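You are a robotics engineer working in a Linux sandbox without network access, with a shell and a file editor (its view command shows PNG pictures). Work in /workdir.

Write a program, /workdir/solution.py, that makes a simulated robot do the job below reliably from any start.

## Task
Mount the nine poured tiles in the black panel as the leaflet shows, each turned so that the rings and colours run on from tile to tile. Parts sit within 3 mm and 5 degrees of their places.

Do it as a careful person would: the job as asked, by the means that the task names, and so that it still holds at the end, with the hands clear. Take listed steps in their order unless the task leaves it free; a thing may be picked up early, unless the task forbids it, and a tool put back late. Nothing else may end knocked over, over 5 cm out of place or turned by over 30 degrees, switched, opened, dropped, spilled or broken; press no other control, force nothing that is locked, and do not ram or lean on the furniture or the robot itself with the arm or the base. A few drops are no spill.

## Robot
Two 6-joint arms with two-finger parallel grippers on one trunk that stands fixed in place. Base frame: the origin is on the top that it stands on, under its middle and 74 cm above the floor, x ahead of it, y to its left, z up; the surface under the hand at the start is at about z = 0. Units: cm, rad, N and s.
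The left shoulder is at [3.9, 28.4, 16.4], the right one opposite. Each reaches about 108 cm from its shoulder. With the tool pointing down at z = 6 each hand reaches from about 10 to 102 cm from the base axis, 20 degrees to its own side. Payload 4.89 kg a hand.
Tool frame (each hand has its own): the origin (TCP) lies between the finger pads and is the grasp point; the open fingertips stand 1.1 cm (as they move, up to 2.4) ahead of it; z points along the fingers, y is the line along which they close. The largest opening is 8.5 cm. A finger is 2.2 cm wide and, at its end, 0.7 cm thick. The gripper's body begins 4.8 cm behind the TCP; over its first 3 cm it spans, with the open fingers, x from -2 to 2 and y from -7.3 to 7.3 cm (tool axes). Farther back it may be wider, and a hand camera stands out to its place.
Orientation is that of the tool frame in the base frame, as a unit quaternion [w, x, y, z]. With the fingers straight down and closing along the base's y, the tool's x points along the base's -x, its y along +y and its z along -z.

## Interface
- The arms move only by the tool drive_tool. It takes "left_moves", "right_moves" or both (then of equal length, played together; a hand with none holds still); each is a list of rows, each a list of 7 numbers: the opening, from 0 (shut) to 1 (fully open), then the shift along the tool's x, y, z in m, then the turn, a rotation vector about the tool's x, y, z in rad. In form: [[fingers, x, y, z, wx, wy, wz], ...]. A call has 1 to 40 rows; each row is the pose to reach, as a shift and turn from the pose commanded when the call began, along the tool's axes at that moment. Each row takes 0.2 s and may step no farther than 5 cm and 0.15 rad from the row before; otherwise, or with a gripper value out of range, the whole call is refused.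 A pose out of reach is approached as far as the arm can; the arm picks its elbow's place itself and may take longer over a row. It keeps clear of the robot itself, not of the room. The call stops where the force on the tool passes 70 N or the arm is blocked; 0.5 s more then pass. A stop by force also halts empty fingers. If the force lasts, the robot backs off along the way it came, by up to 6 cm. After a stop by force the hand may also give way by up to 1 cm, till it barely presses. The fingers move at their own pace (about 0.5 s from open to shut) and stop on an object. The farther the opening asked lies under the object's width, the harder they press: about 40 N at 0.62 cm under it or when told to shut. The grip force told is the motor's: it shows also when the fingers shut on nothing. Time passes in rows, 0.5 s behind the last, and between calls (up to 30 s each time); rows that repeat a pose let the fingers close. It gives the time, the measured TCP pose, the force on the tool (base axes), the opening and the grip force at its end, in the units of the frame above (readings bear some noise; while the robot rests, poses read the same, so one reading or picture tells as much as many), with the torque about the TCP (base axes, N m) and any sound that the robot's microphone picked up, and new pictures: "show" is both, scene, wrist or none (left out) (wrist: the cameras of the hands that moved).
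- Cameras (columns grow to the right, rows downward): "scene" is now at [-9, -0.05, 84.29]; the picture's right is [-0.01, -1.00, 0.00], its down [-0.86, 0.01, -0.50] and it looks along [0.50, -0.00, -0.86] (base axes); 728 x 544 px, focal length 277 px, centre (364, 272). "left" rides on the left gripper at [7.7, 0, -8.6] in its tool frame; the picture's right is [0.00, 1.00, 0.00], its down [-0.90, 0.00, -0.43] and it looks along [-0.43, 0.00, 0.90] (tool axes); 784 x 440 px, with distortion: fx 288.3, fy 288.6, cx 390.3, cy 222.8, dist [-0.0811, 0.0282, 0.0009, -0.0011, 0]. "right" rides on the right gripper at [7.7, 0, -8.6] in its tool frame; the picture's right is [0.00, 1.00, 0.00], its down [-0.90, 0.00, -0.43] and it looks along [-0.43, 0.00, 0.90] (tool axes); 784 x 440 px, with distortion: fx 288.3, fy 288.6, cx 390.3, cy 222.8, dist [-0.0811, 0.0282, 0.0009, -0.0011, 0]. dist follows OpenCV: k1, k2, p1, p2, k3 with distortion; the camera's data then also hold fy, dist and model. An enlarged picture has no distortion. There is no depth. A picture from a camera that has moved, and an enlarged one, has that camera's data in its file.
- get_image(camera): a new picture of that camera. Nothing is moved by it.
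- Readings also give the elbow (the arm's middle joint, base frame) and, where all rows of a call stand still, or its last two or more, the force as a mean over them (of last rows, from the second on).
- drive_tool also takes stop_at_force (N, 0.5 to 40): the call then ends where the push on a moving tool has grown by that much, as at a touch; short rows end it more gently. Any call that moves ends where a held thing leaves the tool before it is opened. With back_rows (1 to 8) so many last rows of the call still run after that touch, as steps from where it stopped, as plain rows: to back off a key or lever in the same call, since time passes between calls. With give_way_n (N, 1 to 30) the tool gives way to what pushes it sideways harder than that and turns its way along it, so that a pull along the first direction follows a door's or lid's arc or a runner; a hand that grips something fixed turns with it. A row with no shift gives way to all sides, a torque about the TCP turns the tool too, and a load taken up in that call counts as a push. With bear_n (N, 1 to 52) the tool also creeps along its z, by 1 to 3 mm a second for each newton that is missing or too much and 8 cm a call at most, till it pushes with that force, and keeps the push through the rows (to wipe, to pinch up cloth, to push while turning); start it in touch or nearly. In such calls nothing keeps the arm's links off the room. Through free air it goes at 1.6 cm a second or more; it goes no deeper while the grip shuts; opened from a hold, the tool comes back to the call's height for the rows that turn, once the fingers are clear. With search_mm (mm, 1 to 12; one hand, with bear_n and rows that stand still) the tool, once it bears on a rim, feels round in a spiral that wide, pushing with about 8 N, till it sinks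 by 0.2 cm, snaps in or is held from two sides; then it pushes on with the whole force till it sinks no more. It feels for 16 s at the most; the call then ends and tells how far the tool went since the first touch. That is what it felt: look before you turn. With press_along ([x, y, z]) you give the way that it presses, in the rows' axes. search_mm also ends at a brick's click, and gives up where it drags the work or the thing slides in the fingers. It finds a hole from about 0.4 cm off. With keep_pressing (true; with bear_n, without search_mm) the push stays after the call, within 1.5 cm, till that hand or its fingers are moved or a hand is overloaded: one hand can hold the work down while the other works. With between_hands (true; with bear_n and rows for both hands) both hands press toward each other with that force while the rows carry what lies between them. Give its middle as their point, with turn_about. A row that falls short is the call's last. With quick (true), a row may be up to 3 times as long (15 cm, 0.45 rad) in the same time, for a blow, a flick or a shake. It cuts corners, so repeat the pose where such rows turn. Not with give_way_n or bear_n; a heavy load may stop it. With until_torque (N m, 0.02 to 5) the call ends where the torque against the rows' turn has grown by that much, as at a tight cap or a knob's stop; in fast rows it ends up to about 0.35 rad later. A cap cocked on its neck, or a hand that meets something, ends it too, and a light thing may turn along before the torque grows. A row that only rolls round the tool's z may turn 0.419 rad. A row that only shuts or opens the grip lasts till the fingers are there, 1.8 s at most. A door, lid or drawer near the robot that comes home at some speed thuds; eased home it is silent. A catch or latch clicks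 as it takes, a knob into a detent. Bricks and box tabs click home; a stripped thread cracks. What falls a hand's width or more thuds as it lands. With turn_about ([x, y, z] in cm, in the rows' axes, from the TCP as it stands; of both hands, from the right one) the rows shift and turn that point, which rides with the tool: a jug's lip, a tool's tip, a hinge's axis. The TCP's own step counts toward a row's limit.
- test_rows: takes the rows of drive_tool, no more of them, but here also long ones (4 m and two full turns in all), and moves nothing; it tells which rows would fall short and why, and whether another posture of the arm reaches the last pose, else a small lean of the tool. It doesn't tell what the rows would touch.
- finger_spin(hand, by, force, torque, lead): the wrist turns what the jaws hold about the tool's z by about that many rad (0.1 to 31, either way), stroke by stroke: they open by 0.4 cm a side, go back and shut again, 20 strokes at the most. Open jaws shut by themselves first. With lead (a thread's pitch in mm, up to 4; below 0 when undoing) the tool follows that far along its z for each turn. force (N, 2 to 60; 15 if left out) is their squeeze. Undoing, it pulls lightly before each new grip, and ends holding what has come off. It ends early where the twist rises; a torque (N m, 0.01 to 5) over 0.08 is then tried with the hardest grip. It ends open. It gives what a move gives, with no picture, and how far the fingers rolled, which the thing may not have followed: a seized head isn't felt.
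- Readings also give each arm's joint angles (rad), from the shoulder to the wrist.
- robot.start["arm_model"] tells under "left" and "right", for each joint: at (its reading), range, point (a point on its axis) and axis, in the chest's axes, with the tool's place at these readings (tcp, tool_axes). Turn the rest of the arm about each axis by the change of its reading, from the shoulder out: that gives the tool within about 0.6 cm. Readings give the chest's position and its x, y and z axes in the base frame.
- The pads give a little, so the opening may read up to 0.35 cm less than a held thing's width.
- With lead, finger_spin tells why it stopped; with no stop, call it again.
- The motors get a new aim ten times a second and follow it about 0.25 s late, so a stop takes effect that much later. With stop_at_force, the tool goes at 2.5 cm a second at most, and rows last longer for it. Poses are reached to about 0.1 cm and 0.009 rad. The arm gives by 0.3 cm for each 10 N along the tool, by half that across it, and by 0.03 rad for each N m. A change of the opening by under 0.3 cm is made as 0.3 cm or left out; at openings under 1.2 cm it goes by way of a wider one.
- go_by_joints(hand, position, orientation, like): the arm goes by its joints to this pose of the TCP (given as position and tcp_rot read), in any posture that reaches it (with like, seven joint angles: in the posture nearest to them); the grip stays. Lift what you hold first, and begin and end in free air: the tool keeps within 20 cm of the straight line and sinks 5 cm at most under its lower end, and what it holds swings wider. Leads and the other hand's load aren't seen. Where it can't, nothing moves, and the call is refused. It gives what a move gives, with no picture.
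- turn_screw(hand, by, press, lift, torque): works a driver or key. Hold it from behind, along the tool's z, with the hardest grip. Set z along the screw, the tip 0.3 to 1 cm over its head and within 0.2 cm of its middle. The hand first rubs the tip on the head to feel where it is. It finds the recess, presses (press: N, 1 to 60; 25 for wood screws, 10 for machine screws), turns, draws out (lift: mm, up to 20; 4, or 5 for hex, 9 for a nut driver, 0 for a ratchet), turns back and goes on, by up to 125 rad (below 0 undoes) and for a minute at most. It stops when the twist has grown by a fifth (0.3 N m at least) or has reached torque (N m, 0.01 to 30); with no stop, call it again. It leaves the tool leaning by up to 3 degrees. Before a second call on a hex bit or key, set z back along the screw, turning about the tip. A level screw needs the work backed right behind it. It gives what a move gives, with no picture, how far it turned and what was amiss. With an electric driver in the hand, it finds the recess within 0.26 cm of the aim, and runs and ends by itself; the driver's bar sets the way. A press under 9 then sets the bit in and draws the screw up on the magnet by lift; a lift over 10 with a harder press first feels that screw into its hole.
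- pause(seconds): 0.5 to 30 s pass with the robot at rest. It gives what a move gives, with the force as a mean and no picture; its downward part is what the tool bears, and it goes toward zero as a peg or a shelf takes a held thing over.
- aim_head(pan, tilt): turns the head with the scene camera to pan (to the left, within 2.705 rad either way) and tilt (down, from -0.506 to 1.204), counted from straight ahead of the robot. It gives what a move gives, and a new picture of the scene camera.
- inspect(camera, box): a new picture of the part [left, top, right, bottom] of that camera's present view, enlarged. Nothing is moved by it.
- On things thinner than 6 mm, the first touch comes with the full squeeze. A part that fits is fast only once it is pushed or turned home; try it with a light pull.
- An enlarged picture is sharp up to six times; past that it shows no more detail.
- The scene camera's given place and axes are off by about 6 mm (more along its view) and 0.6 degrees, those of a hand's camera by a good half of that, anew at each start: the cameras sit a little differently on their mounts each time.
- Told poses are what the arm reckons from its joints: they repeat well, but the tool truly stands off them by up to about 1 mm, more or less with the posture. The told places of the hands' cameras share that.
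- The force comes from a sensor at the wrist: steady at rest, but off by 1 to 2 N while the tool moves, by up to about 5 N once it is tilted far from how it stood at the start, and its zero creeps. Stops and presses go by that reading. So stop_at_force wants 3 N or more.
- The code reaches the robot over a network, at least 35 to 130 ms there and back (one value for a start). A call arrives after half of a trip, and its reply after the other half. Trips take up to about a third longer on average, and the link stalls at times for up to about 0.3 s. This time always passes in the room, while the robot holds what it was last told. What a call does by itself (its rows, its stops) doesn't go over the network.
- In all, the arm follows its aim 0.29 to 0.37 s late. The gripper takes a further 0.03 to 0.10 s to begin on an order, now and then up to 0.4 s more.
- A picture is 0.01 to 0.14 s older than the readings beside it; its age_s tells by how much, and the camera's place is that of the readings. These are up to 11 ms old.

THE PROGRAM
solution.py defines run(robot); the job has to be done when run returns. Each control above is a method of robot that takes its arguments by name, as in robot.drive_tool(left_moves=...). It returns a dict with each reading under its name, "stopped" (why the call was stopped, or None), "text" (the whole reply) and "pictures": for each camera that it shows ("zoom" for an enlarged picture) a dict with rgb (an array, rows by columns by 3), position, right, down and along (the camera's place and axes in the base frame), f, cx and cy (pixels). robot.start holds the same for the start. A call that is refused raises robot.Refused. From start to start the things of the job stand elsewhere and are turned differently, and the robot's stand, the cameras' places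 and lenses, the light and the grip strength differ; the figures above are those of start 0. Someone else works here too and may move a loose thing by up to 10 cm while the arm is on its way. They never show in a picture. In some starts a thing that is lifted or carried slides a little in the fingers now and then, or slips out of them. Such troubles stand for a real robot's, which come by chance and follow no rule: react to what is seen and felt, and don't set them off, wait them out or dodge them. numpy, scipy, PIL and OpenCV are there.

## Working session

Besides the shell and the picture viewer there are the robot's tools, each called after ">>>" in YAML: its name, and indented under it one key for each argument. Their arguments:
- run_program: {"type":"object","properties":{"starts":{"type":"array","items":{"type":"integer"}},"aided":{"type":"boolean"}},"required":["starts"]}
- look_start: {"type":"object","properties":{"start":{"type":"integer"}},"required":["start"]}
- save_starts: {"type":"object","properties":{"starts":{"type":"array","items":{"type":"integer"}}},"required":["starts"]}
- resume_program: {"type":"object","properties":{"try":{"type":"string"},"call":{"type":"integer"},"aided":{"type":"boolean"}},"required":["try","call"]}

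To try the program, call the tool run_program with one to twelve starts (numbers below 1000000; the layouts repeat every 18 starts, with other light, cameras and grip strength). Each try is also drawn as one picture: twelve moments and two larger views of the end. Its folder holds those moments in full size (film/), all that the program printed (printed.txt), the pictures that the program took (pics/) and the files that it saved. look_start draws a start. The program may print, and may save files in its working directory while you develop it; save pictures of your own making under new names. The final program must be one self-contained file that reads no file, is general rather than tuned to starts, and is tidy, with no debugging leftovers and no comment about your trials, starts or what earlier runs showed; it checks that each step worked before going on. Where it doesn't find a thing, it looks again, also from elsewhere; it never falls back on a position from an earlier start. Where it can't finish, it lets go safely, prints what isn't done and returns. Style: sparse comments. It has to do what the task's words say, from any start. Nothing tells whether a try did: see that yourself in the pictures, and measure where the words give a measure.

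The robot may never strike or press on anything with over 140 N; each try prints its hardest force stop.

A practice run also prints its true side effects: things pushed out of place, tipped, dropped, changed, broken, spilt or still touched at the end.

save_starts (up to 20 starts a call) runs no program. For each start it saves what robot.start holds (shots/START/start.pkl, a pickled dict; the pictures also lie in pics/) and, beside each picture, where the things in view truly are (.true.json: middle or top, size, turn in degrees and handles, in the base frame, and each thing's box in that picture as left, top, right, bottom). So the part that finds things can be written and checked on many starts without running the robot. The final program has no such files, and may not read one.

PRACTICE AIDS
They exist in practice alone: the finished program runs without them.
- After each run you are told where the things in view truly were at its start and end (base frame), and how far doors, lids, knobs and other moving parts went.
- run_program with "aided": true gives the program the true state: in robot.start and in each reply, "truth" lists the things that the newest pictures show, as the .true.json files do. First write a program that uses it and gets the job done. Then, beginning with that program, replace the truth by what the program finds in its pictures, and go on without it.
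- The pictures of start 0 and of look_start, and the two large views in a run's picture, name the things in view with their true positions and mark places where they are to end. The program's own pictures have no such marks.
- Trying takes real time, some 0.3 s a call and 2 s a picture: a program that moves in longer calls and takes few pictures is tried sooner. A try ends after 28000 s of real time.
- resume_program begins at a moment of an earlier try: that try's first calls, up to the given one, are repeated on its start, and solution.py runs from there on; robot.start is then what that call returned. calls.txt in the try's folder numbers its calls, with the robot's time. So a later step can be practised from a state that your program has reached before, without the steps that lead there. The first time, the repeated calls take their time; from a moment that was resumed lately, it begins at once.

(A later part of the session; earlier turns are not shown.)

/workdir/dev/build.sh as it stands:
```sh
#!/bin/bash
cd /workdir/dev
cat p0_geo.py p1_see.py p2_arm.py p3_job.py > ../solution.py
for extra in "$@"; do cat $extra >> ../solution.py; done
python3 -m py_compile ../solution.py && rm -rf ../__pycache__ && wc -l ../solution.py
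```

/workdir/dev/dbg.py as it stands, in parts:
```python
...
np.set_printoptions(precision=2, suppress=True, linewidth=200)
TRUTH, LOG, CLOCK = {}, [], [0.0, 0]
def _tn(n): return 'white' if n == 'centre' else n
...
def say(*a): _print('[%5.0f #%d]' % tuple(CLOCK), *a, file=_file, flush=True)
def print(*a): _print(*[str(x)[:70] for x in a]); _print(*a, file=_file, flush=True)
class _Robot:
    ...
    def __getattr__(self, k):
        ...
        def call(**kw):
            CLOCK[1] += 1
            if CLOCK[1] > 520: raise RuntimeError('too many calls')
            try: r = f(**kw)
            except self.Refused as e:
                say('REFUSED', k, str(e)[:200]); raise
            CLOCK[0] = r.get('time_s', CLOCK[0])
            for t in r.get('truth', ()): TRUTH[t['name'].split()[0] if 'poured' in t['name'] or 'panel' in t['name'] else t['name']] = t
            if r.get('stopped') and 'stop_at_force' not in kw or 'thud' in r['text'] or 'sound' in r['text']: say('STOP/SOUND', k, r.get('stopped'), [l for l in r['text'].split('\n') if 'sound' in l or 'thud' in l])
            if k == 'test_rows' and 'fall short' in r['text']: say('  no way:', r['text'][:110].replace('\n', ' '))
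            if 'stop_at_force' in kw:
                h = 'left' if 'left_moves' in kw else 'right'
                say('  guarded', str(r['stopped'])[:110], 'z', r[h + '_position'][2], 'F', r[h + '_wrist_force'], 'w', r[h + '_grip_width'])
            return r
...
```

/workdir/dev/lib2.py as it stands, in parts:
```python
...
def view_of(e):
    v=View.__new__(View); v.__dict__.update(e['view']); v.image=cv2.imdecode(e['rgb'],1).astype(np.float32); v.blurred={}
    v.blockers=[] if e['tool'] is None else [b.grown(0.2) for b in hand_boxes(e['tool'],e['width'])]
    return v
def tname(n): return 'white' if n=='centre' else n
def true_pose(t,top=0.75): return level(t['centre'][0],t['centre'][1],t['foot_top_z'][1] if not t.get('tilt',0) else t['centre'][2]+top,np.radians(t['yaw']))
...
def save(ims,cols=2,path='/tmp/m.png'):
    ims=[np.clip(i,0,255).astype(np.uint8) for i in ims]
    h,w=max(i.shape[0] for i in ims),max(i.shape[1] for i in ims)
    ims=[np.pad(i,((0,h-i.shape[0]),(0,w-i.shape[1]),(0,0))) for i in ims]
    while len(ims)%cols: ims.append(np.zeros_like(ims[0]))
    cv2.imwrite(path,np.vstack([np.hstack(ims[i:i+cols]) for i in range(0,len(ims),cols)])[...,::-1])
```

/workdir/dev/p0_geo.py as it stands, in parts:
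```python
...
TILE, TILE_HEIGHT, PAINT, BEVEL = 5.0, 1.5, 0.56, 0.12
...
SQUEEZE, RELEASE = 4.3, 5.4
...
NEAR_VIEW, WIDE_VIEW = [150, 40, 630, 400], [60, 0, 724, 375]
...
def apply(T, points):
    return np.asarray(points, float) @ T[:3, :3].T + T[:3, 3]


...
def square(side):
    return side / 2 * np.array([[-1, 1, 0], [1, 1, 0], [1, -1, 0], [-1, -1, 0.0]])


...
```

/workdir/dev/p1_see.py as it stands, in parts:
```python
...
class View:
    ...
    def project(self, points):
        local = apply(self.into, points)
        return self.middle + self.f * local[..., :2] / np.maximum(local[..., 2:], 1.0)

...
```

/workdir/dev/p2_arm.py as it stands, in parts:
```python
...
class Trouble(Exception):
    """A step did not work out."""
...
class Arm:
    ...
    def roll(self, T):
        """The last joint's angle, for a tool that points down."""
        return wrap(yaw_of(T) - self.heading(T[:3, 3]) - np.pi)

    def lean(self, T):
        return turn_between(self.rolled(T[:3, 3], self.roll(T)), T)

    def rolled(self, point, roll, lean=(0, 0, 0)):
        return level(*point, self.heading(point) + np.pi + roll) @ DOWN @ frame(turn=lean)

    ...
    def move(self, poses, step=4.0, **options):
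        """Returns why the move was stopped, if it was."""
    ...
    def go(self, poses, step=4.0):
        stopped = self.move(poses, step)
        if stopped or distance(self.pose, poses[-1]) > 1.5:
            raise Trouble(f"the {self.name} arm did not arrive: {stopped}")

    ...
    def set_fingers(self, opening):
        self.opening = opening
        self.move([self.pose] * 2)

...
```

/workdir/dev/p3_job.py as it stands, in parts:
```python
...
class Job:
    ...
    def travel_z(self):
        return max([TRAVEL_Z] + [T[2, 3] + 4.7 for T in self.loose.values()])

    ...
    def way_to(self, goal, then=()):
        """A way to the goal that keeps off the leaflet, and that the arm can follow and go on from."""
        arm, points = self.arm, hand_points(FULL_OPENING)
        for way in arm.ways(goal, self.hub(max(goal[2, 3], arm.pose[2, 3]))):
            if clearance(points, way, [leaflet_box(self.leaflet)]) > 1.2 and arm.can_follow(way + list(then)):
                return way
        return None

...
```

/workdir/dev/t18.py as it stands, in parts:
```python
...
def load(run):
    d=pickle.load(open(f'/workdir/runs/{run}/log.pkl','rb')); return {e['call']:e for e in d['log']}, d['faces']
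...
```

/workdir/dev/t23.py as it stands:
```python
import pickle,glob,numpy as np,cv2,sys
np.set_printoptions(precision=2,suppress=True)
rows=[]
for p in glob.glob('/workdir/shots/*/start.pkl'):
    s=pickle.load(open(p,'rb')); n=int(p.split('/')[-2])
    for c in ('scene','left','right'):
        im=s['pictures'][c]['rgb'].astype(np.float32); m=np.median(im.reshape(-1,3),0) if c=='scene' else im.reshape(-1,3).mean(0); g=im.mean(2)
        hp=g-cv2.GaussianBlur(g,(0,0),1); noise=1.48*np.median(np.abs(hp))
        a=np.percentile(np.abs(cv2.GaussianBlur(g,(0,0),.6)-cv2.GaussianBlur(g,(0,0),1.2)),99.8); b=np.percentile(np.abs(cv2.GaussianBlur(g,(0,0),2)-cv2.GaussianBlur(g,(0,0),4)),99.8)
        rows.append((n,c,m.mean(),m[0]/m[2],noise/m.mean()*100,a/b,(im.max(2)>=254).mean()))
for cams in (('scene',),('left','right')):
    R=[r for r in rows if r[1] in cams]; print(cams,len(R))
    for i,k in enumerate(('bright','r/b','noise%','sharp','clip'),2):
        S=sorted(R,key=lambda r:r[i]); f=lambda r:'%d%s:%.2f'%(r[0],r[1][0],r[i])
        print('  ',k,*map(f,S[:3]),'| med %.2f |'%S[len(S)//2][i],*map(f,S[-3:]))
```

```bash
cd /workdir/dev; python3 t23.py; python3 - <<'E'
import pickle,numpy as np,cv2,glob
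ns=sorted(int(p.split('/')[-2]) for p in glob.glob('/workdir/shots/1??/start.pkl'))
ims=[]
for n in ns:
    s=pickle.load(open(f'/workdir/shots/{n}/start.pkl','rb'))
    im=cv2.resize(s['pictures']['scene']['rgb'][110:440,130:600],(150,105),interpolation=cv2.INTER_AREA).copy()
    cv2.putText(im,str(n),(2,12),0,.4,(255,255,0),1); ims.append(im)
cv2.imwrite('/tmp/m.png',np.vstack([np.hstack(ims[i:i+10]) for i in range(0,60,10)])[...,::-1])
E
```

```text
('scene',) 78
   bright 9s:96.33 100s:100.67 12s:102.00 | med 124.67 | 124s:150.67 142s:153.67 122s:154.00
   r/b 112s:0.94 108s:0.96 0s:0.97 | med 1.13 | 114s:1.28 100s:1.30 140s:1.34
   noise% 116s:0.53 5s:0.55 17s:0.61 | med 1.09 | 129s:1.82 138s:1.91 153s:2.05
   sharp 159s:0.80 132s:0.81 0s:0.82 | med 1.08 | 110s:1.43 154s:1.43 146s:1.46
   clip 102s:0.00 131s:0.00 9s:0.00 | med 0.00 | 124s:0.03 108s:0.03 112s:0.06
('left', 'right') 156
   bright 131r:80.56 133l:89.39 12l:90.25 | med 107.59 | 135l:142.79 124r:144.78 135r:146.88
   r/b 11l:0.82 108r:1.01 116l:1.02 | med 1.17 | 9r:1.39 13r:1.46 12r:1.61
   noise% 116l:0.48 13l:0.54 7l:0.54 | med 1.05 | 140r:2.20 105r:2.30 133l:2.43
   sharp 119l:0.38 150l:0.39 157l:0.39 | med 0.64 | 8r:0.87 126l:0.89 134r:0.90
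   clip 3l:0.00 3r:0.00 158l:0.00 | med 0.00 | 141l:0.00 124r:0.01 135l:0.01
```

View /tmp/m.png

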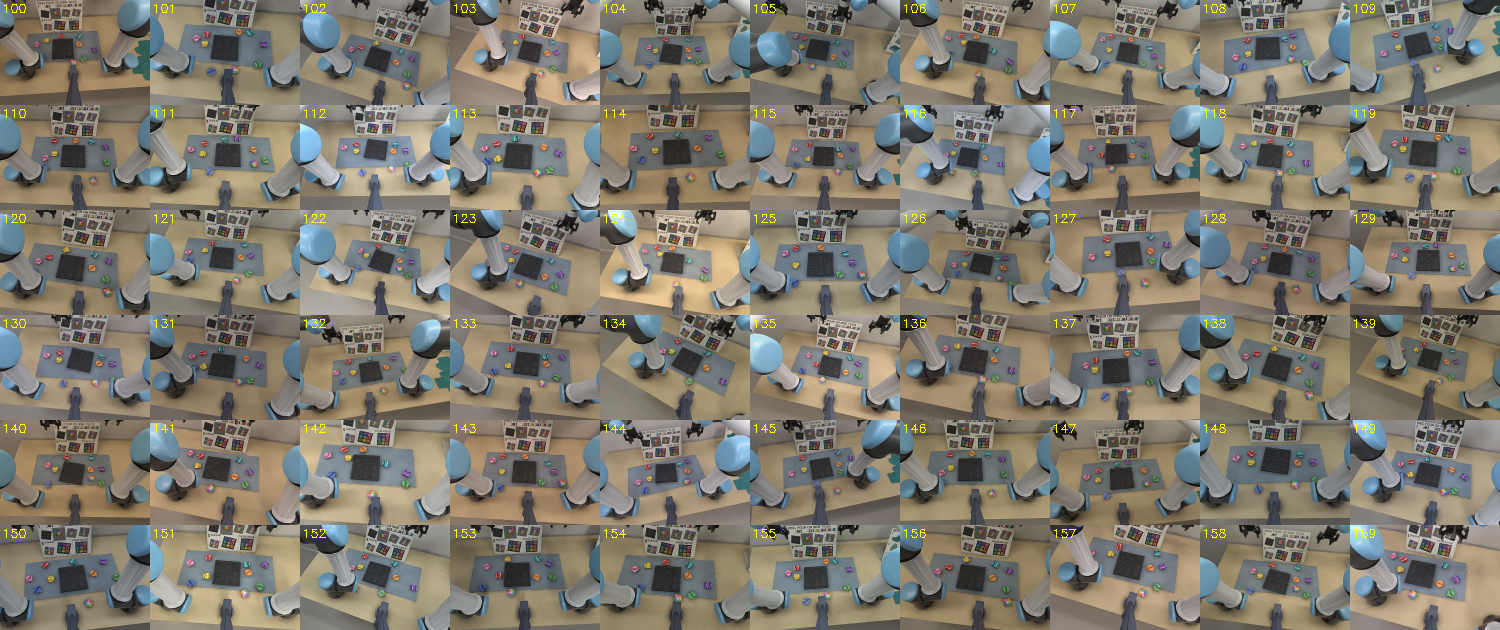

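>>> run_program:
  starts: [11,133,124,119,153,159,135]
  aided: true

```text
start 11: the program ran to its end; ended at 338 s after 226 calls; force stops 0; side effects: none; picture: runs/020_start11/film.png
truly, at the start (base frame, cm): mounting panel middle [27.1, 4.0, 1.5], turned -90.0 degrees; blue poured tile middle [6.4, 12.5, 0.8], turned 70.0 degrees; purple poured tile middle [32.7, -27.1, 1.4], turned 99.0 degrees; pink poured tile middle [33.0, 28.8, 1.4], turned -32.0 degrees; teal poured tile middle [42.7, -15.3, 1.4], turned -60.0 degrees; white poured tile middle [9.4, -4.9, 0.8], turned -9.0 degrees; red poured tile middle [37.6, 21.0, 1.4], turned -87.0 degrees; green poured tile middle [15.0, -22.1, 1.4], turned 74.0 degrees; yellow poured tile middle [28.6, 21.0, 1.4], turned 93.0 degrees; orange poured tile middle [42.7, -6.5, 1.4], turned -132.0 degrees; leaflet middle [57.8, 4.0, 13.3], turned -90.0 degrees
truly, at the end (base frame, cm): mounting panel middle [27.1, 4.0, 1.5], turned -90.0 degrees; blue poured tile middle [33.5, 10.4, 2.6], turned -90.0 degrees; purple poured tile middle [33.6, 4.0, 2.6], turned -89.0 degrees; pink poured tile middle [33.5, -2.4, 2.6], turned -90.0 degrees; teal poured tile middle [27.1, 10.5, 2.6], turned -90.0 degrees; white poured tile middle [27.2, 4.0, 2.6], turned -90.0 degrees; red poured tile middle [27.2, -2.4, 2.6], turned -90.0 degrees; green poured tile middle [20.7, 10.4, 2.6], turned -90.0 degrees; yellow poured tile middle [20.7, 4.0, 2.6], turned -90.0 degrees; orange poured tile middle [20.7, -2.4, 2.6], turned -90.0 degrees; teal mailer front wall middle [-5.3, -82.0, 0.2], turned to 0.0 degrees (shut 90.0, open 0.0); teal mailer left front ear middle [-5.2, -71.0, 0.2], turned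 to -0.0 degrees (shut 90.0, open 0.0)
truly, parts that move: teal mailer tuck flap turns from 90 (shut) to 0 (open) degrees: -0 at the start, -0 to -0 on the way, -0 at the end; teal mailer lid turns from 90 (shut) to 0 (open) degrees: -0 at the start, -0 to -0 on the way, -0 at the end; teal mailer left lid wing turns from 90 (shut) to 0 (open) degrees: 0 at the start, 0 to 0 on the way, 0 at the end; teal mailer right lid wing turns from 90 (shut) to 0 (open) degrees: 0 at the start, 0 to 0 on the way, 0 at the end; teal mailer front wall turns from 90 (shut) to 0 (open) degrees: 0 at the start, 0 to 0 on the way, 0 at the end; teal mailer left front ear turns from 90 (shut) to 0 (open) degrees: -0 at the start, -0 to -0 on the way, -0 at the end; teal mailer left inner wall turns from 90 (shut) to 0 (open) degrees: 0 at the start, 0 to 0 on the way, 0 at the end
All nine tiles are mounted.

start 133: the program ran to its end; ended at 420 s after 249 calls; force stops 0; side effects: none; picture: runs/020_start133/film.png
truly, at the start (base frame, cm): mounting panel middle [30.8, 1.6, 1.5], turned -92.0 degrees; blue poured tile middle [19.7, 28.6, 1.4], turned 166.0 degrees; purple poured tile middle [40.0, -29.3, 1.4], turned -143.0 degrees; pink poured tile middle [37.6, 32.6, 1.4], turned 43.0 degrees; teal poured tile middle [38.9, -14.0, 1.4], turned -87.0 degrees; white poured tile middle [14.5, -12.5, 1.1], turned 120.0 degrees; red poured tile middle [44.1, 17.9, 1.4], turned -89.0 degrees; green poured tile middle [20.3, -24.0, 1.4], turned 131.0 degrees; yellow poured tile middle [26.7, 17.6, 1.4], turned 7.0 degrees; orange poured tile middle [31.8, -15.4, 1.4], turned -90.0 degrees; leaflet middle [62.8, -1.0, 13.3], turned -90.0 degrees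; tile work board middle [34.0, 1.5, 0.3], turned -92.0 degrees
truly, at the end (base frame, cm): mounting panel middle [30.8, 1.6, 1.5], turned -92.0 degrees; blue poured tile middle [37.4, 7.8, 2.6], turned -91.0 degrees; purple poured tile middle [37.2, 1.4, 2.6], turned -92.0 degrees; pink poured tile middle [37.0, -5.1, 2.6], turned -92.0 degrees; teal poured tile middle [31.0, 7.9, 2.6], turned -92.0 degrees; white poured tile middle [30.9, 1.6, 2.6], turned -91.0 degrees; red poured tile middle [30.6, -4.8, 2.6], turned -91.0 degrees; green poured tile middle [24.6, 8.2, 2.6], turned -92.0 degrees; yellow poured tile middle [24.4, 1.8, 2.6], turned -91.0 degrees; orange poured tile middle [24.3, -4.7, 2.6], turned -91.0 degrees
truly, parts that move: teal mailer tuck flap turns from 90 (shut) to 0 (open) degrees: -0 at the start, -0 to -0 on the way, -0 at the end; teal mailer lid turns from 90 (shut) to 0 (open) degrees: -0 at the start, -0 to -0 on the way, -0 at the end; teal mailer right lid wing turns from 90 (shut) to 0 (open) degrees: 0 at the start, 0 to 0 on the way, 0 at the end; teal mailer back wall turns from 90 (shut) to 0 (open) degrees: -0 at the start, -0 to -0 on the way, -0 at the end; teal mailer right back ear turns from 90 (shut) to 0 (open) degrees: 0 at the start, 0 to 0 on the way, 0 at the end
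All nine tiles are mounted.

start 124: the program ran to its end; ended at 427 s after 249 calls; force stops 0; side effects: none; picture: runs/020_start124/film.png
truly, at the start (base frame, cm): mounting panel middle [32.0, 9.0, 1.5], turned -90.0 degrees; blue poured tile middle [23.8, 33.8, 1.4], turned 91.0 degrees; purple poured tile middle [28.4, -22.2, 1.4], turned 71.0 degrees; pink poured tile middle [40.7, 40.4, 1.4], turned -154.0 degrees; teal poured tile middle [35.7, -6.3, 1.4], turned 69.0 degrees; white poured tile middle [10.7, 2.9, 0.8], turned 63.0 degrees; red poured tile middle [47.0, 28.4, 1.4], turned 31.0 degrees; green poured tile middle [20.2, -21.0, 1.4], turned 47.0 degrees; yellow poured tile middle [39.2, 23.6, 1.4], turned 95.0 degrees; orange poured tile middle [48.1, 12.5, 1.4], turned 173.0 degrees; leaflet middle [62.8, 9.0, 13.3], turned -90.0 degrees; tile work board middle [35.3, 9.0, 0.3], turned -90.0 degrees
truly, at the end (base frame, cm): mounting panel middle [32.1, 9.0, 1.5], turned -90.0 degrees; blue poured tile middle [38.5, 15.4, 2.6], turned -90.0 degrees; purple poured tile middle [38.5, 9.0, 2.6], turned -90.0 degrees; pink poured tile middle [38.5, 2.5, 2.6], turned -90.0 degrees; teal poured tile middle [32.1, 15.4, 2.6], turned -91.0 degrees; white poured tile middle [32.1, 9.0, 2.6], turned -90.0 degrees; red poured tile middle [32.1, 2.6, 2.6], turned -90.0 degrees; green poured tile middle [25.6, 15.4, 2.6], turned -90.0 degrees; yellow poured tile middle [25.7, 9.0, 2.6], turned -90.0 degrees; orange poured tile middle [25.7, 2.6, 2.6], turned -90.0 degrees
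truly, parts that move: teal mailer lid turns from 90 (shut) to 0 (open) degrees: -0 at the start, -0 to -0 on the way, -0 at the end; teal mailer right lid wing turns from 90 (shut) to 0 (open) degrees: 0 at the start, 0 to 0 on the way, 0 at the end; teal mailer back wall turns from 90 (shut) to 0 (open) degrees: -0 at the start, -0 to -0 on the way, -0 at the end; teal mailer left inner wall turns from 90 (shut) to 0 (open) degrees: 0 at the start, 0 to 0 on the way, 0 at the end; teal mailer left lid wing turns from 90 (shut) to 0 (open) degrees: 0 at the start, 0 to 0 on the way, 0 at the end; teal mailer tuck flap turns from 90 (shut) to 0 (open) degrees: -0 at the start, -0 to -0 on the way, -0 at the end; teal mailer right back ear turns from 90 (shut) to 0 (open) degrees: 0 at the start, 0 to 0 on the way, 0 at the end
the left arm did not arrive: stopped in row 6 (left hand): the held th
All nine tiles are mounted.

start 119: the program ran to its end; ended at 360 s after 237 calls; force stops 0; side effects: none; picture: runs/020_start119/film.png
truly, at the start (base frame, cm): mounting panel middle [27.1, 4.0, 1.5], turned -90.0 degrees; blue poured tile middle [6.4, 12.5, 0.8], turned 70.0 degrees; purple poured tile middle [32.7, -27.1, 1.4], turned 99.0 degrees; pink poured tile middle [33.0, 28.8, 1.4], turned -32.0 degrees; teal poured tile middle [42.7, -15.3, 1.4], turned -60.0 degrees; white poured tile middle [9.4, -4.9, 0.8], turned -9.0 degrees; red poured tile middle [37.6, 21.0, 1.4], turned -87.0 degrees; green poured tile middle [15.0, -22.1, 1.4], turned 74.0 degrees; yellow poured tile middle [28.6, 21.0, 1.4], turned 93.0 degrees; orange poured tile middle [42.7, -6.5, 1.4], turned -132.0 degrees; leaflet middle [57.8, 4.0, 13.3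], turned -90.0 degrees; tile work board middle [30.3, 4.0, 0.3], turned -90.0 degrees
truly, at the end (base frame, cm): mounting panel middle [27.1, 4.0, 1.5], turned -90.0 degrees; blue poured tile middle [33.5, 10.4, 2.6], turned -91.0 degrees; purple poured tile middle [33.4, 4.0, 2.6], turned -90.0 degrees; pink poured tile middle [33.5, -2.4, 2.6], turned -90.0 degrees; teal poured tile middle [27.1, 10.4, 2.6], turned -90.0 degrees; white poured tile middle [27.2, 4.1, 2.6], turned -90.0 degrees; red poured tile middle [27.1, -2.4, 2.6], turned -90.0 degrees; green poured tile middle [20.7, 10.4, 2.6], turned -90.0 degrees; yellow poured tile middle [20.7, 3.9, 2.6], turned -90.0 degrees; orange poured tile middle [20.7, -2.4, 2.6], turned -90.0 degrees; teal mailer front wall middle [-5.3, -82.0, 0.2], turned to 0.0 degrees (shut 90.0, open 0.0); teal mailer left front ear middle [-5.2, -71.0, 0.2], turned to -0.0 degrees (shut 90.0, open 0.0)
truly, parts that move: teal mailer front wall turns from 90 (shut) to 0 (open) degrees: 0 at the start, 0 to 0 on the way, 0 at the end; teal mailer left front ear turns from 90 (shut) to 0 (open) degrees: -0 at the start, -0 to -0 on the way, -0 at the end; teal mailer left inner wall turns from 90 (shut) to 0 (open) degrees: 0 at the start, 0 to 0 on the way, 0 at the end
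the left arm did not arrive: stopped in row 8 (left hand): the held th
All nine tiles are mounted.

start 153: the program ran to its end; ended at 383 s after 251 calls; force stops 0; side effects: none; picture: runs/020_start153/film.png
truly, at the start (base frame, cm): mounting panel middle [31.8, 4.7, 1.5], turned -90.0 degrees; blue poured tile middle [20.7, 31.2, 1.4], turned -14.0 degrees; purple poured tile middle [40.5, -22.3, 1.4], turned 63.0 degrees; pink poured tile middle [39.9, 30.4, 1.4], turned -34.0 degrees; teal poured tile middle [45.9, -13.9, 1.4], turned -71.0 degrees; white poured tile middle [16.3, 9.6, 1.1], turned 59.0 degrees; red poured tile middle [31.0, 19.5, 1.4], turned -96.0 degrees; green poured tile middle [27.7, -23.7, 1.4], turned 44.0 degrees; yellow poured tile middle [46.7, 12.8, 1.4], turned -96.0 degrees; orange poured tile middle [28.3, -11.0, 1.4], turned -132.0 degrees; leaflet middle [62.8, 4.0, 13.3], turned -90.0 degrees; tile work board middle [35.1, 4.7, 0.3], turned -90.0 degrees
truly, at the end (base frame, cm): mounting panel middle [31.8, 4.7, 1.5], turned -90.0 degrees; blue poured tile middle [38.3, 11.1, 2.6], turned -91.0 degrees; purple poured tile middle [38.3, 4.6, 2.6], turned -91.0 degrees; pink poured tile middle [38.3, -1.8, 2.6], turned -90.0 degrees; teal poured tile middle [31.9, 11.1, 2.6], turned -90.0 degrees; white poured tile middle [31.9, 4.7, 2.6], turned -90.0 degrees; red poured tile middle [31.8, -1.7, 2.6], turned -90.0 degrees; green poured tile middle [25.4, 11.1, 2.6], turned -90.0 degrees; yellow poured tile middle [25.5, 4.8, 2.6], turned -90.0 degrees; orange poured tile middle [25.4, -1.7, 2.6], turned -90.0 degrees
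truly, parts that move: teal mailer back wall turns from 90 (shut) to 0 (open) degrees: -0 at the start, -0 to -0 on the way, -0 at the end; teal mailer right back ear turns from 90 (shut) to 0 (open) degrees: 0 at the start, 0 to 0 on the way, 0 at the end; teal mailer left back ear turns from 90 (shut) to 0 (open) degrees: 0 at the start, 0 to 0 on the way, 0 at the end; teal mailer left inner wall turns from 90 (shut) to 0 (open) degrees: 0 at the start, 0 to 0 on the way, 0 at the end; teal mailer tuck flap turns from 90 (shut) to 0 (open) degrees: -0 at the start, -0 to -0 on the way, -0 at the end; teal mailer lid turns from 90 (shut) to 0 (open) degrees: -0 at the start, -0 to -0 on the way, -0 at the end; teal mailer left lid wing turns from 90 (shut) to 0 (open) degrees: 0 at the start, 0 to 0 on the way, 0 at the end
the left arm did not arrive: stopped in row 8 (left hand): the held th
All nine tiles are mounted.

start 159: the program ran to its end; ended at 417 s after 248 calls; force stops 0; side effects: none; picture: runs/020_start159/film.png
truly, at the start (base frame, cm): mounting panel middle [32.2, 15.5, 1.5], turned 91.0 degrees; blue poured tile middle [20.6, 39.6, 1.4], turned -54.0 degrees; purple poured tile middle [33.6, -12.4, 1.4], turned -132.0 degrees; pink poured tile middle [42.9, 43.0, 1.4], turned 144.0 degrees; teal poured tile middle [43.8, -1.9, 1.4], turned 70.0 degrees; white poured tile middle [13.4, 16.6, 1.1], turned 56.0 degrees; red poured tile middle [41.7, 33.1, 1.4], turned -128.0 degrees; green poured tile middle [21.2, -10.1, 1.4], turned -92.0 degrees; yellow poured tile middle [31.3, 32.5, 1.4], turned -164.0 degrees; orange poured tile middle [26.7, -0.7, 1.4], turned -141.0 degrees; leaflet middle [62.8, 14.0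, 13.3], turned -90.0 degrees; tile work board middle [33.2, 17.7, 0.3], turned -87.0 degrees
truly, at the end (base frame, cm): mounting panel middle [32.2, 15.5, 1.5], turned 91.0 degrees; blue poured tile middle [38.4, 22.1, 2.6], turned -88.0 degrees; purple poured tile middle [38.5, 15.7, 2.6], turned -89.0 degrees; pink poured tile middle [38.8, 9.3, 2.6], turned -89.0 degrees; teal poured tile middle [32.1, 21.9, 2.6], turned -89.0 degrees; white poured tile middle [32.2, 15.5, 2.6], turned -88.0 degrees; red poured tile middle [32.4, 9.1, 2.6], turned -89.0 degrees; green poured tile middle [25.6, 21.8, 2.6], turned -89.0 degrees; yellow poured tile middle [25.7, 15.4, 2.6], turned -89.0 degrees; orange poured tile middle [25.9, 8.9, 2.6], turned -88.0 degrees
truly, parts that move: teal mailer tuck flap turns from 90 (shut) to 0 (open) degrees: -0 at the start, -0 to -0 on the way, -0 at the end; teal mailer lid turns from 90 (shut) to 0 (open) degrees: -0 at the start, -0 to -0 on the way, -0 at the end; teal mailer left lid wing turns from 90 (shut) to 0 (open) degrees: 0 at the start, 0 to 0 on the way, 0 at the end; teal mailer right back ear turns from 90 (shut) to 0 (open) degrees: 0 at the start, 0 to 0 on the way, 0 at the end; teal mailer back wall turns from 90 (shut) to 0 (open) degrees: -0 at the start, -0 to -0 on the way, -0 at the end
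All nine tiles are mounted.

start 135: the program ran to its end; ended at 363 s after 234 calls; force stops 0; side effects: none; picture: runs/020_start135/film.png
truly, at the start (base frame, cm): mounting panel middle [31.8, 4.7, 1.5], turned -90.0 degrees; blue poured tile middle [20.7, 31.2, 1.4], turned -14.0 degrees; purple poured tile middle [40.5, -22.3, 1.4], turned 63.0 degrees; pink poured tile middle [39.9, 30.4, 1.4], turned -34.0 degrees; teal poured tile middle [45.9, -13.9, 1.4], turned -71.0 degrees; white poured tile middle [16.3, 9.6, 1.1], turned 59.0 degrees; red poured tile middle [31.0, 19.5, 1.4], turned -96.0 degrees; green poured tile middle [27.7, -23.7, 1.4], turned 44.0 degrees; yellow poured tile middle [46.7, 12.8, 1.4], turned -96.0 degrees; orange poured tile middle [28.3, -11.0, 1.4], turned -132.0 degrees; leaflet middle [62.8, 4.0, 13.3], turned -90.0 degrees; tile work board middle [35.1, 4.7, 0.3], turned -90.0 degrees
truly, at the end (base frame, cm): mounting panel middle [31.8, 4.7, 1.5], turned -90.0 degrees; blue poured tile middle [38.3, 11.1, 2.6], turned -90.0 degrees; purple poured tile middle [38.2, 4.6, 2.6], turned -91.0 degrees; pink poured tile middle [38.1, -1.7, 2.6], turned -90.0 degrees; teal poured tile middle [31.9, 11.0, 2.6], turned -90.0 degrees; white poured tile middle [31.9, 4.7, 2.6], turned -90.0 degrees; red poured tile middle [31.9, -1.8, 2.6], turned -90.0 degrees; green poured tile middle [25.5, 11.1, 2.6], turned -90.0 degrees; yellow poured tile middle [25.4, 4.7, 2.6], turned -90.0 degrees; orange poured tile middle [25.4, -1.7, 2.6], turned -90.0 degrees
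truly, parts that move: teal mailer lid turns from 90 (shut) to 0 (open) degrees: -0 at the start, -0 to -0 on the way, -0 at the end; teal mailer left lid wing turns from 90 (shut) to 0 (open) degrees: 0 at the start, 0 to 0 on the way, 0 at the end; teal mailer right lid wing turns from 90 (shut) to 0 (open) degrees: 0 at the start, 0 to 0 on the way, 0 at the end; teal mailer back wall turns from 90 (shut) to 0 (open) degrees: -0 at the start, -0 to -0 on the way, -0 at the end; teal mailer left back ear turns from 90 (shut) to 0 (open) degrees: 0 at the start, 0 to 0 on the way, 0 at the end; teal mailer left inner wall turns from 90 (shut) to 0 (open) degrees: 0 at the start, 0 to 0 on the way, 0 at the end; teal mailer tuck flap turns from 90 (shut) to 0 (open) degrees: -0 at the start, -0 to -0 on the way, -0 at the end; teal mailer right back ear turns from 90 (shut) to 0 (open) degrees: 0 at the start, 0 to 0 on the way, 0 at the end
All nine tiles are mounted.
```

```bash
cd /workdir; python3 dev/summ.py 020 | cut -c1-160 | grep -v "guarded\|All nine\|STOP\|review\|did not arrive" | grep -v "held .*score \(0\.[789]\|1\.\)" | head -50; grep -h balance runs/020_*/debug.txt | cut -c1-90 | head -12
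```

```text
== 020_start11
   [  180 #111] look teal err(-0.20 0.07 -0.03 yaw 0.4 tilt 0.1/0) {'teal': 0.98, 'orange': 0.96} agree 1.00
   [  270 #180] look pink err(-0.24 0.04 -0.01 yaw -0.1 tilt 0.0/0) {'pink': 0.95} agree 1.00
   [  321 #218] CHECK blue True off [ 0.03  0.02 -0.18] mis 0.22 like 0.90 agree 0.96 err(-0.15 0.04 -0.13 yaw -0.0 tilt 0.7/0)
   shown 10 noway 0 {'surv': 0.91, 'miss': 0.051, 'held': 0.71, 'pan': 0.91, 'mis': 0.22, 'like': 0.88} [  337 #226] cpu 32
== 020_start119
   [  138 #84] look purple err(-0.24 -0.23 -0.59 yaw -0.6 tilt 0.3/0) {'purple': 0.97, 'teal': 0.98} agree 0.79
   [  143 #87] look purple err(-0.92 0.57 -0.04 yaw -0.3 tilt 0.4/0) {'purple': 0.96} agree 0.91
   shown 9 noway 5 {'surv': 0.91, 'miss': 0.037, 'held': 0.75, 'pan': 0.82, 'mis': 0.08, 'like': 0.82} [  360 #237] cpu 37
== 020_start124
   [  110 #56] look yellow err(0.05 -0.03 -0.55 yaw 0.5 tilt 0.3/0) {'yellow': 0.97, 'red': 0.98, 'blue': 0.97} agree 0.82
   shown 6 noway 0 {'surv': 0.86, 'miss': 0.044, 'held': 0.79, 'pan': 0.87, 'mis': 0.09, 'like': 0.84} [  427 #249] cpu 38
== 020_start133
   [  218 #126] plan teal right open 6.4 room 0.42 cost 1.08 roll 1.20 held [ 0.   -0.    1.59] lean [-0.01 -0.03 -0.  ] way 2
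   [  220 #129] plan teal right open 5.7 room 0.31 cost 1.05 roll 1.23 held [-0.    0.    1.24] lean [ 0.  0. -0.] way 1
   shown 4 noway 0 {'surv': 0.94, 'miss': 0.041, 'held': 0.75, 'pan': 0.81, 'mis': 0.09, 'like': 0.91} [  420 #249] cpu 33
== 020_start135
   shown 2 noway 0 {'surv': 0.91, 'miss': 0.064, 'held': 0.83, 'pan': 0.89, 'mis': 0.11, 'like': 0.81} [  362 #234] cpu 28
== 020_start153
   shown 8 noway 0 {'surv': 0.92, 'miss': 0.04, 'held': 0.79, 'pan': 0.83, 'mis': 0.1, 'like': 0.89} [  383 #251] cpu 33
== 020_start159
   shown 3 noway 5 {'surv': 0.92, 'miss': 0.042, 'held': 0.71, 'pan': 0.92, 'mis': 0.1, 'like': 0.9} [  417 #248] cpu 30
[   55 #25] balance left [1.6  1.25 1.07] [121.01 128.17 128.63]
[   58 #25] balance left [1.1  1.14 1.16] [116.83 125.46 124.92]
[   57 #24] balance left [1.3  1.32 1.3 ] [154.18 157.16 148.05]
[  376 #219] balance right [1.1  1.09 1.08] [154.18 157.16 148.05]
[   55 #25] balance left [1.23 1.24 1.21] [108.34 115.45 118.75]
[  157 #84] balance right [1.28 1.24 1.18] [108.34 115.45 118.75]
[   56 #25] balance left [1.01 0.97 0.95] [139.66 143.69 144.23]
[  317 #205] balance right [1.07 1.01 0.97] [139.66 143.69 144.23]
[   57 #25] balance left [1.1  1.19 1.2 ] [ 93.46 102.69 104.08]
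[  340 #223] balance right [1.1  1.13 1.11] [ 93.46 102.69 104.08]
[   58 #25] balance right [1.35 1.33 1.35] [126.72 134.68 146.74]
[  137 #64] balance left [1.17 1.18 1.2 ] [126.72 134.68 146.74]
```

```bash
cd /workdir/dev; grep -A9 "#82\]" ../runs/020_start119/debug.txt | cut -c1-150; cat > t24.py <<'E'
from lib2 import *
ims=[]
for a in sys.argv[1:]:
    run,c,n=a.split(':'); c=int(c)
    L,F=load(run); c=min(L,key=lambda k:abs(k-c)); e=L[c]; v=view_of(e); t=e['truth'][tname(n)]; print(c,t['centre'],t['yaw'],t['foot_top_z'],t['tilt'],e['tool'][:3,3])
    U=true_pose(t); im=v.image.astype(np.uint8).copy()
    cv2.polylines(im,[(v.project(apply(U,square(TILE)))*8).astype(np.int32)],True,(0,255,0),1,cv2.LINE_AA,3)
    ims.append(cv2.resize(im,None,fx=.65,fy=.65))
save(ims)
E
python3 t24.py 020_start119:84:purple 020_start119:87:purple
```

```text
[  137 #82] STOP/SOUND drive_tool stopped in row 8 (left hand): the held thing left the tool; the commanded pose is now the measured one []
the left arm did not arrive: stopped in row 8 (left hand): the held thing left the tool; the commanded pose is now the measured one
[  138 #84] look purple err(-0.24 -0.23 -0.59 yaw -0.6 tilt 0.3/0) {'purple': 0.97, 'teal': 0.98} agree 0.79
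[  138 #85] plan purple left open 6.4 room 7.54 cost 0.02 roll -1.48 held [-0.    0.    1.24] lean [-0. -0. -0.] way 2
[  143 #87] look purple err(-0.92 0.57 -0.04 yaw -0.3 tilt 0.4/0) {'purple': 0.96} agree 0.91
[  143 #88] plan purple left open 6.4 room 5.12 cost 0.00 roll -1.51 held [-0.    0.    1.24] lean [ 0.01  0.   -0.  ] way 2
[  147 #90] look purple err(-0.18 -0.01 -0.07 yaw -0.6 tilt 0.0/0) {'purple': 0.89} agree 0.92
[  147 #91] plan purple left open 6.4 room 4.89 cost 0.00 roll -1.52 held [0.   0.   1.24] lean [-0. -0. -0.] way 1
[  155 #94]   guarded None z 3.27 F [0.5, 1.0, 0.3] w 6.45
[  164 #99]   held [ 0.2  -0.    1.23] [ 0.22 -0.36  0.38] score 0.96 err(-0.18 0.03 -0.05 yaw 0.0 tilt 0.3/0) w 5.01
84 [32.9, -21.2, 1.4] 130.0 [0.6, 2.1] 0 [ 32.84 -18.51  16.99]
87 [40.5, -26.9, 1.4] 130.0 [0.6, 2.1] 0 [ 32.6  -21.42   7.98]
```

View /tmp/m.png

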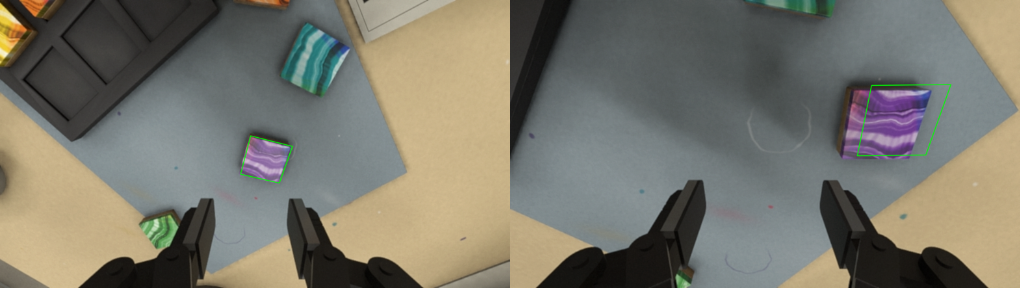

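```bash
cd /workdir/dev; sed -i 's/CLOCK\[1\] > 520/CLOCK[1] > LIMIT/; s/^TRUTH, LOG, CLOCK = {}, \[\], \[0.0, 0\]/TRUTH, LOG, CLOCK, LIMIT = {}, [], [0.0, 0], 520/' dbg.py; cat > drop.py <<'E'

# ======== provoked drops (development only)
LIMIT = 800
_DONE, _place = set(), Job.place
def _drop_place(self, name):
    if name not in _DONE:
        _DONE.add(name)
        rng = np.random.default_rng(int(abs(self.robot.start['left_position'][0]) * 100) + len(_DONE))
        arm = self.arm
        for _ in range(20):
            p = np.array([rng.uniform(-12, 12), rng.choice([-1, 1]) * rng.uniform(9, 13), 0])
            if rng.random() < .5: p = p[[1, 0, 2]]
            if rng.random() < .25: p = np.array([*rng.uniform(-9, 9, 2), 0])
            q = apply(self.panel, p); q[2] = self.travel_z()
            way = self.way_to(arm.rolled(q, np.clip(arm.roll(arm.pose) + rng.uniform(-.8, .8), -2.5, 2.5), arm.lean(arm.pose)))
            if way is not None: break
        arm.go(way, step=3.0); arm.set_fingers(5.6); arm.opening = SQUEEZE
        arm.move([arm.pose] * 2)
        self.robot.inspect(camera=arm.name, box=WIDE_VIEW); t = TRUTH[_tn(name)]
        say('DROPPED', name, p[:2], t['centre'], t['foot_top_z'], 'tilt', t['tilt'])
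        raise Trouble('provoked drop')
    _place(self, name)
Job.place = _drop_place
E
./build.sh dbg.py drop.py
```

```text
1258 ../solution.py
```

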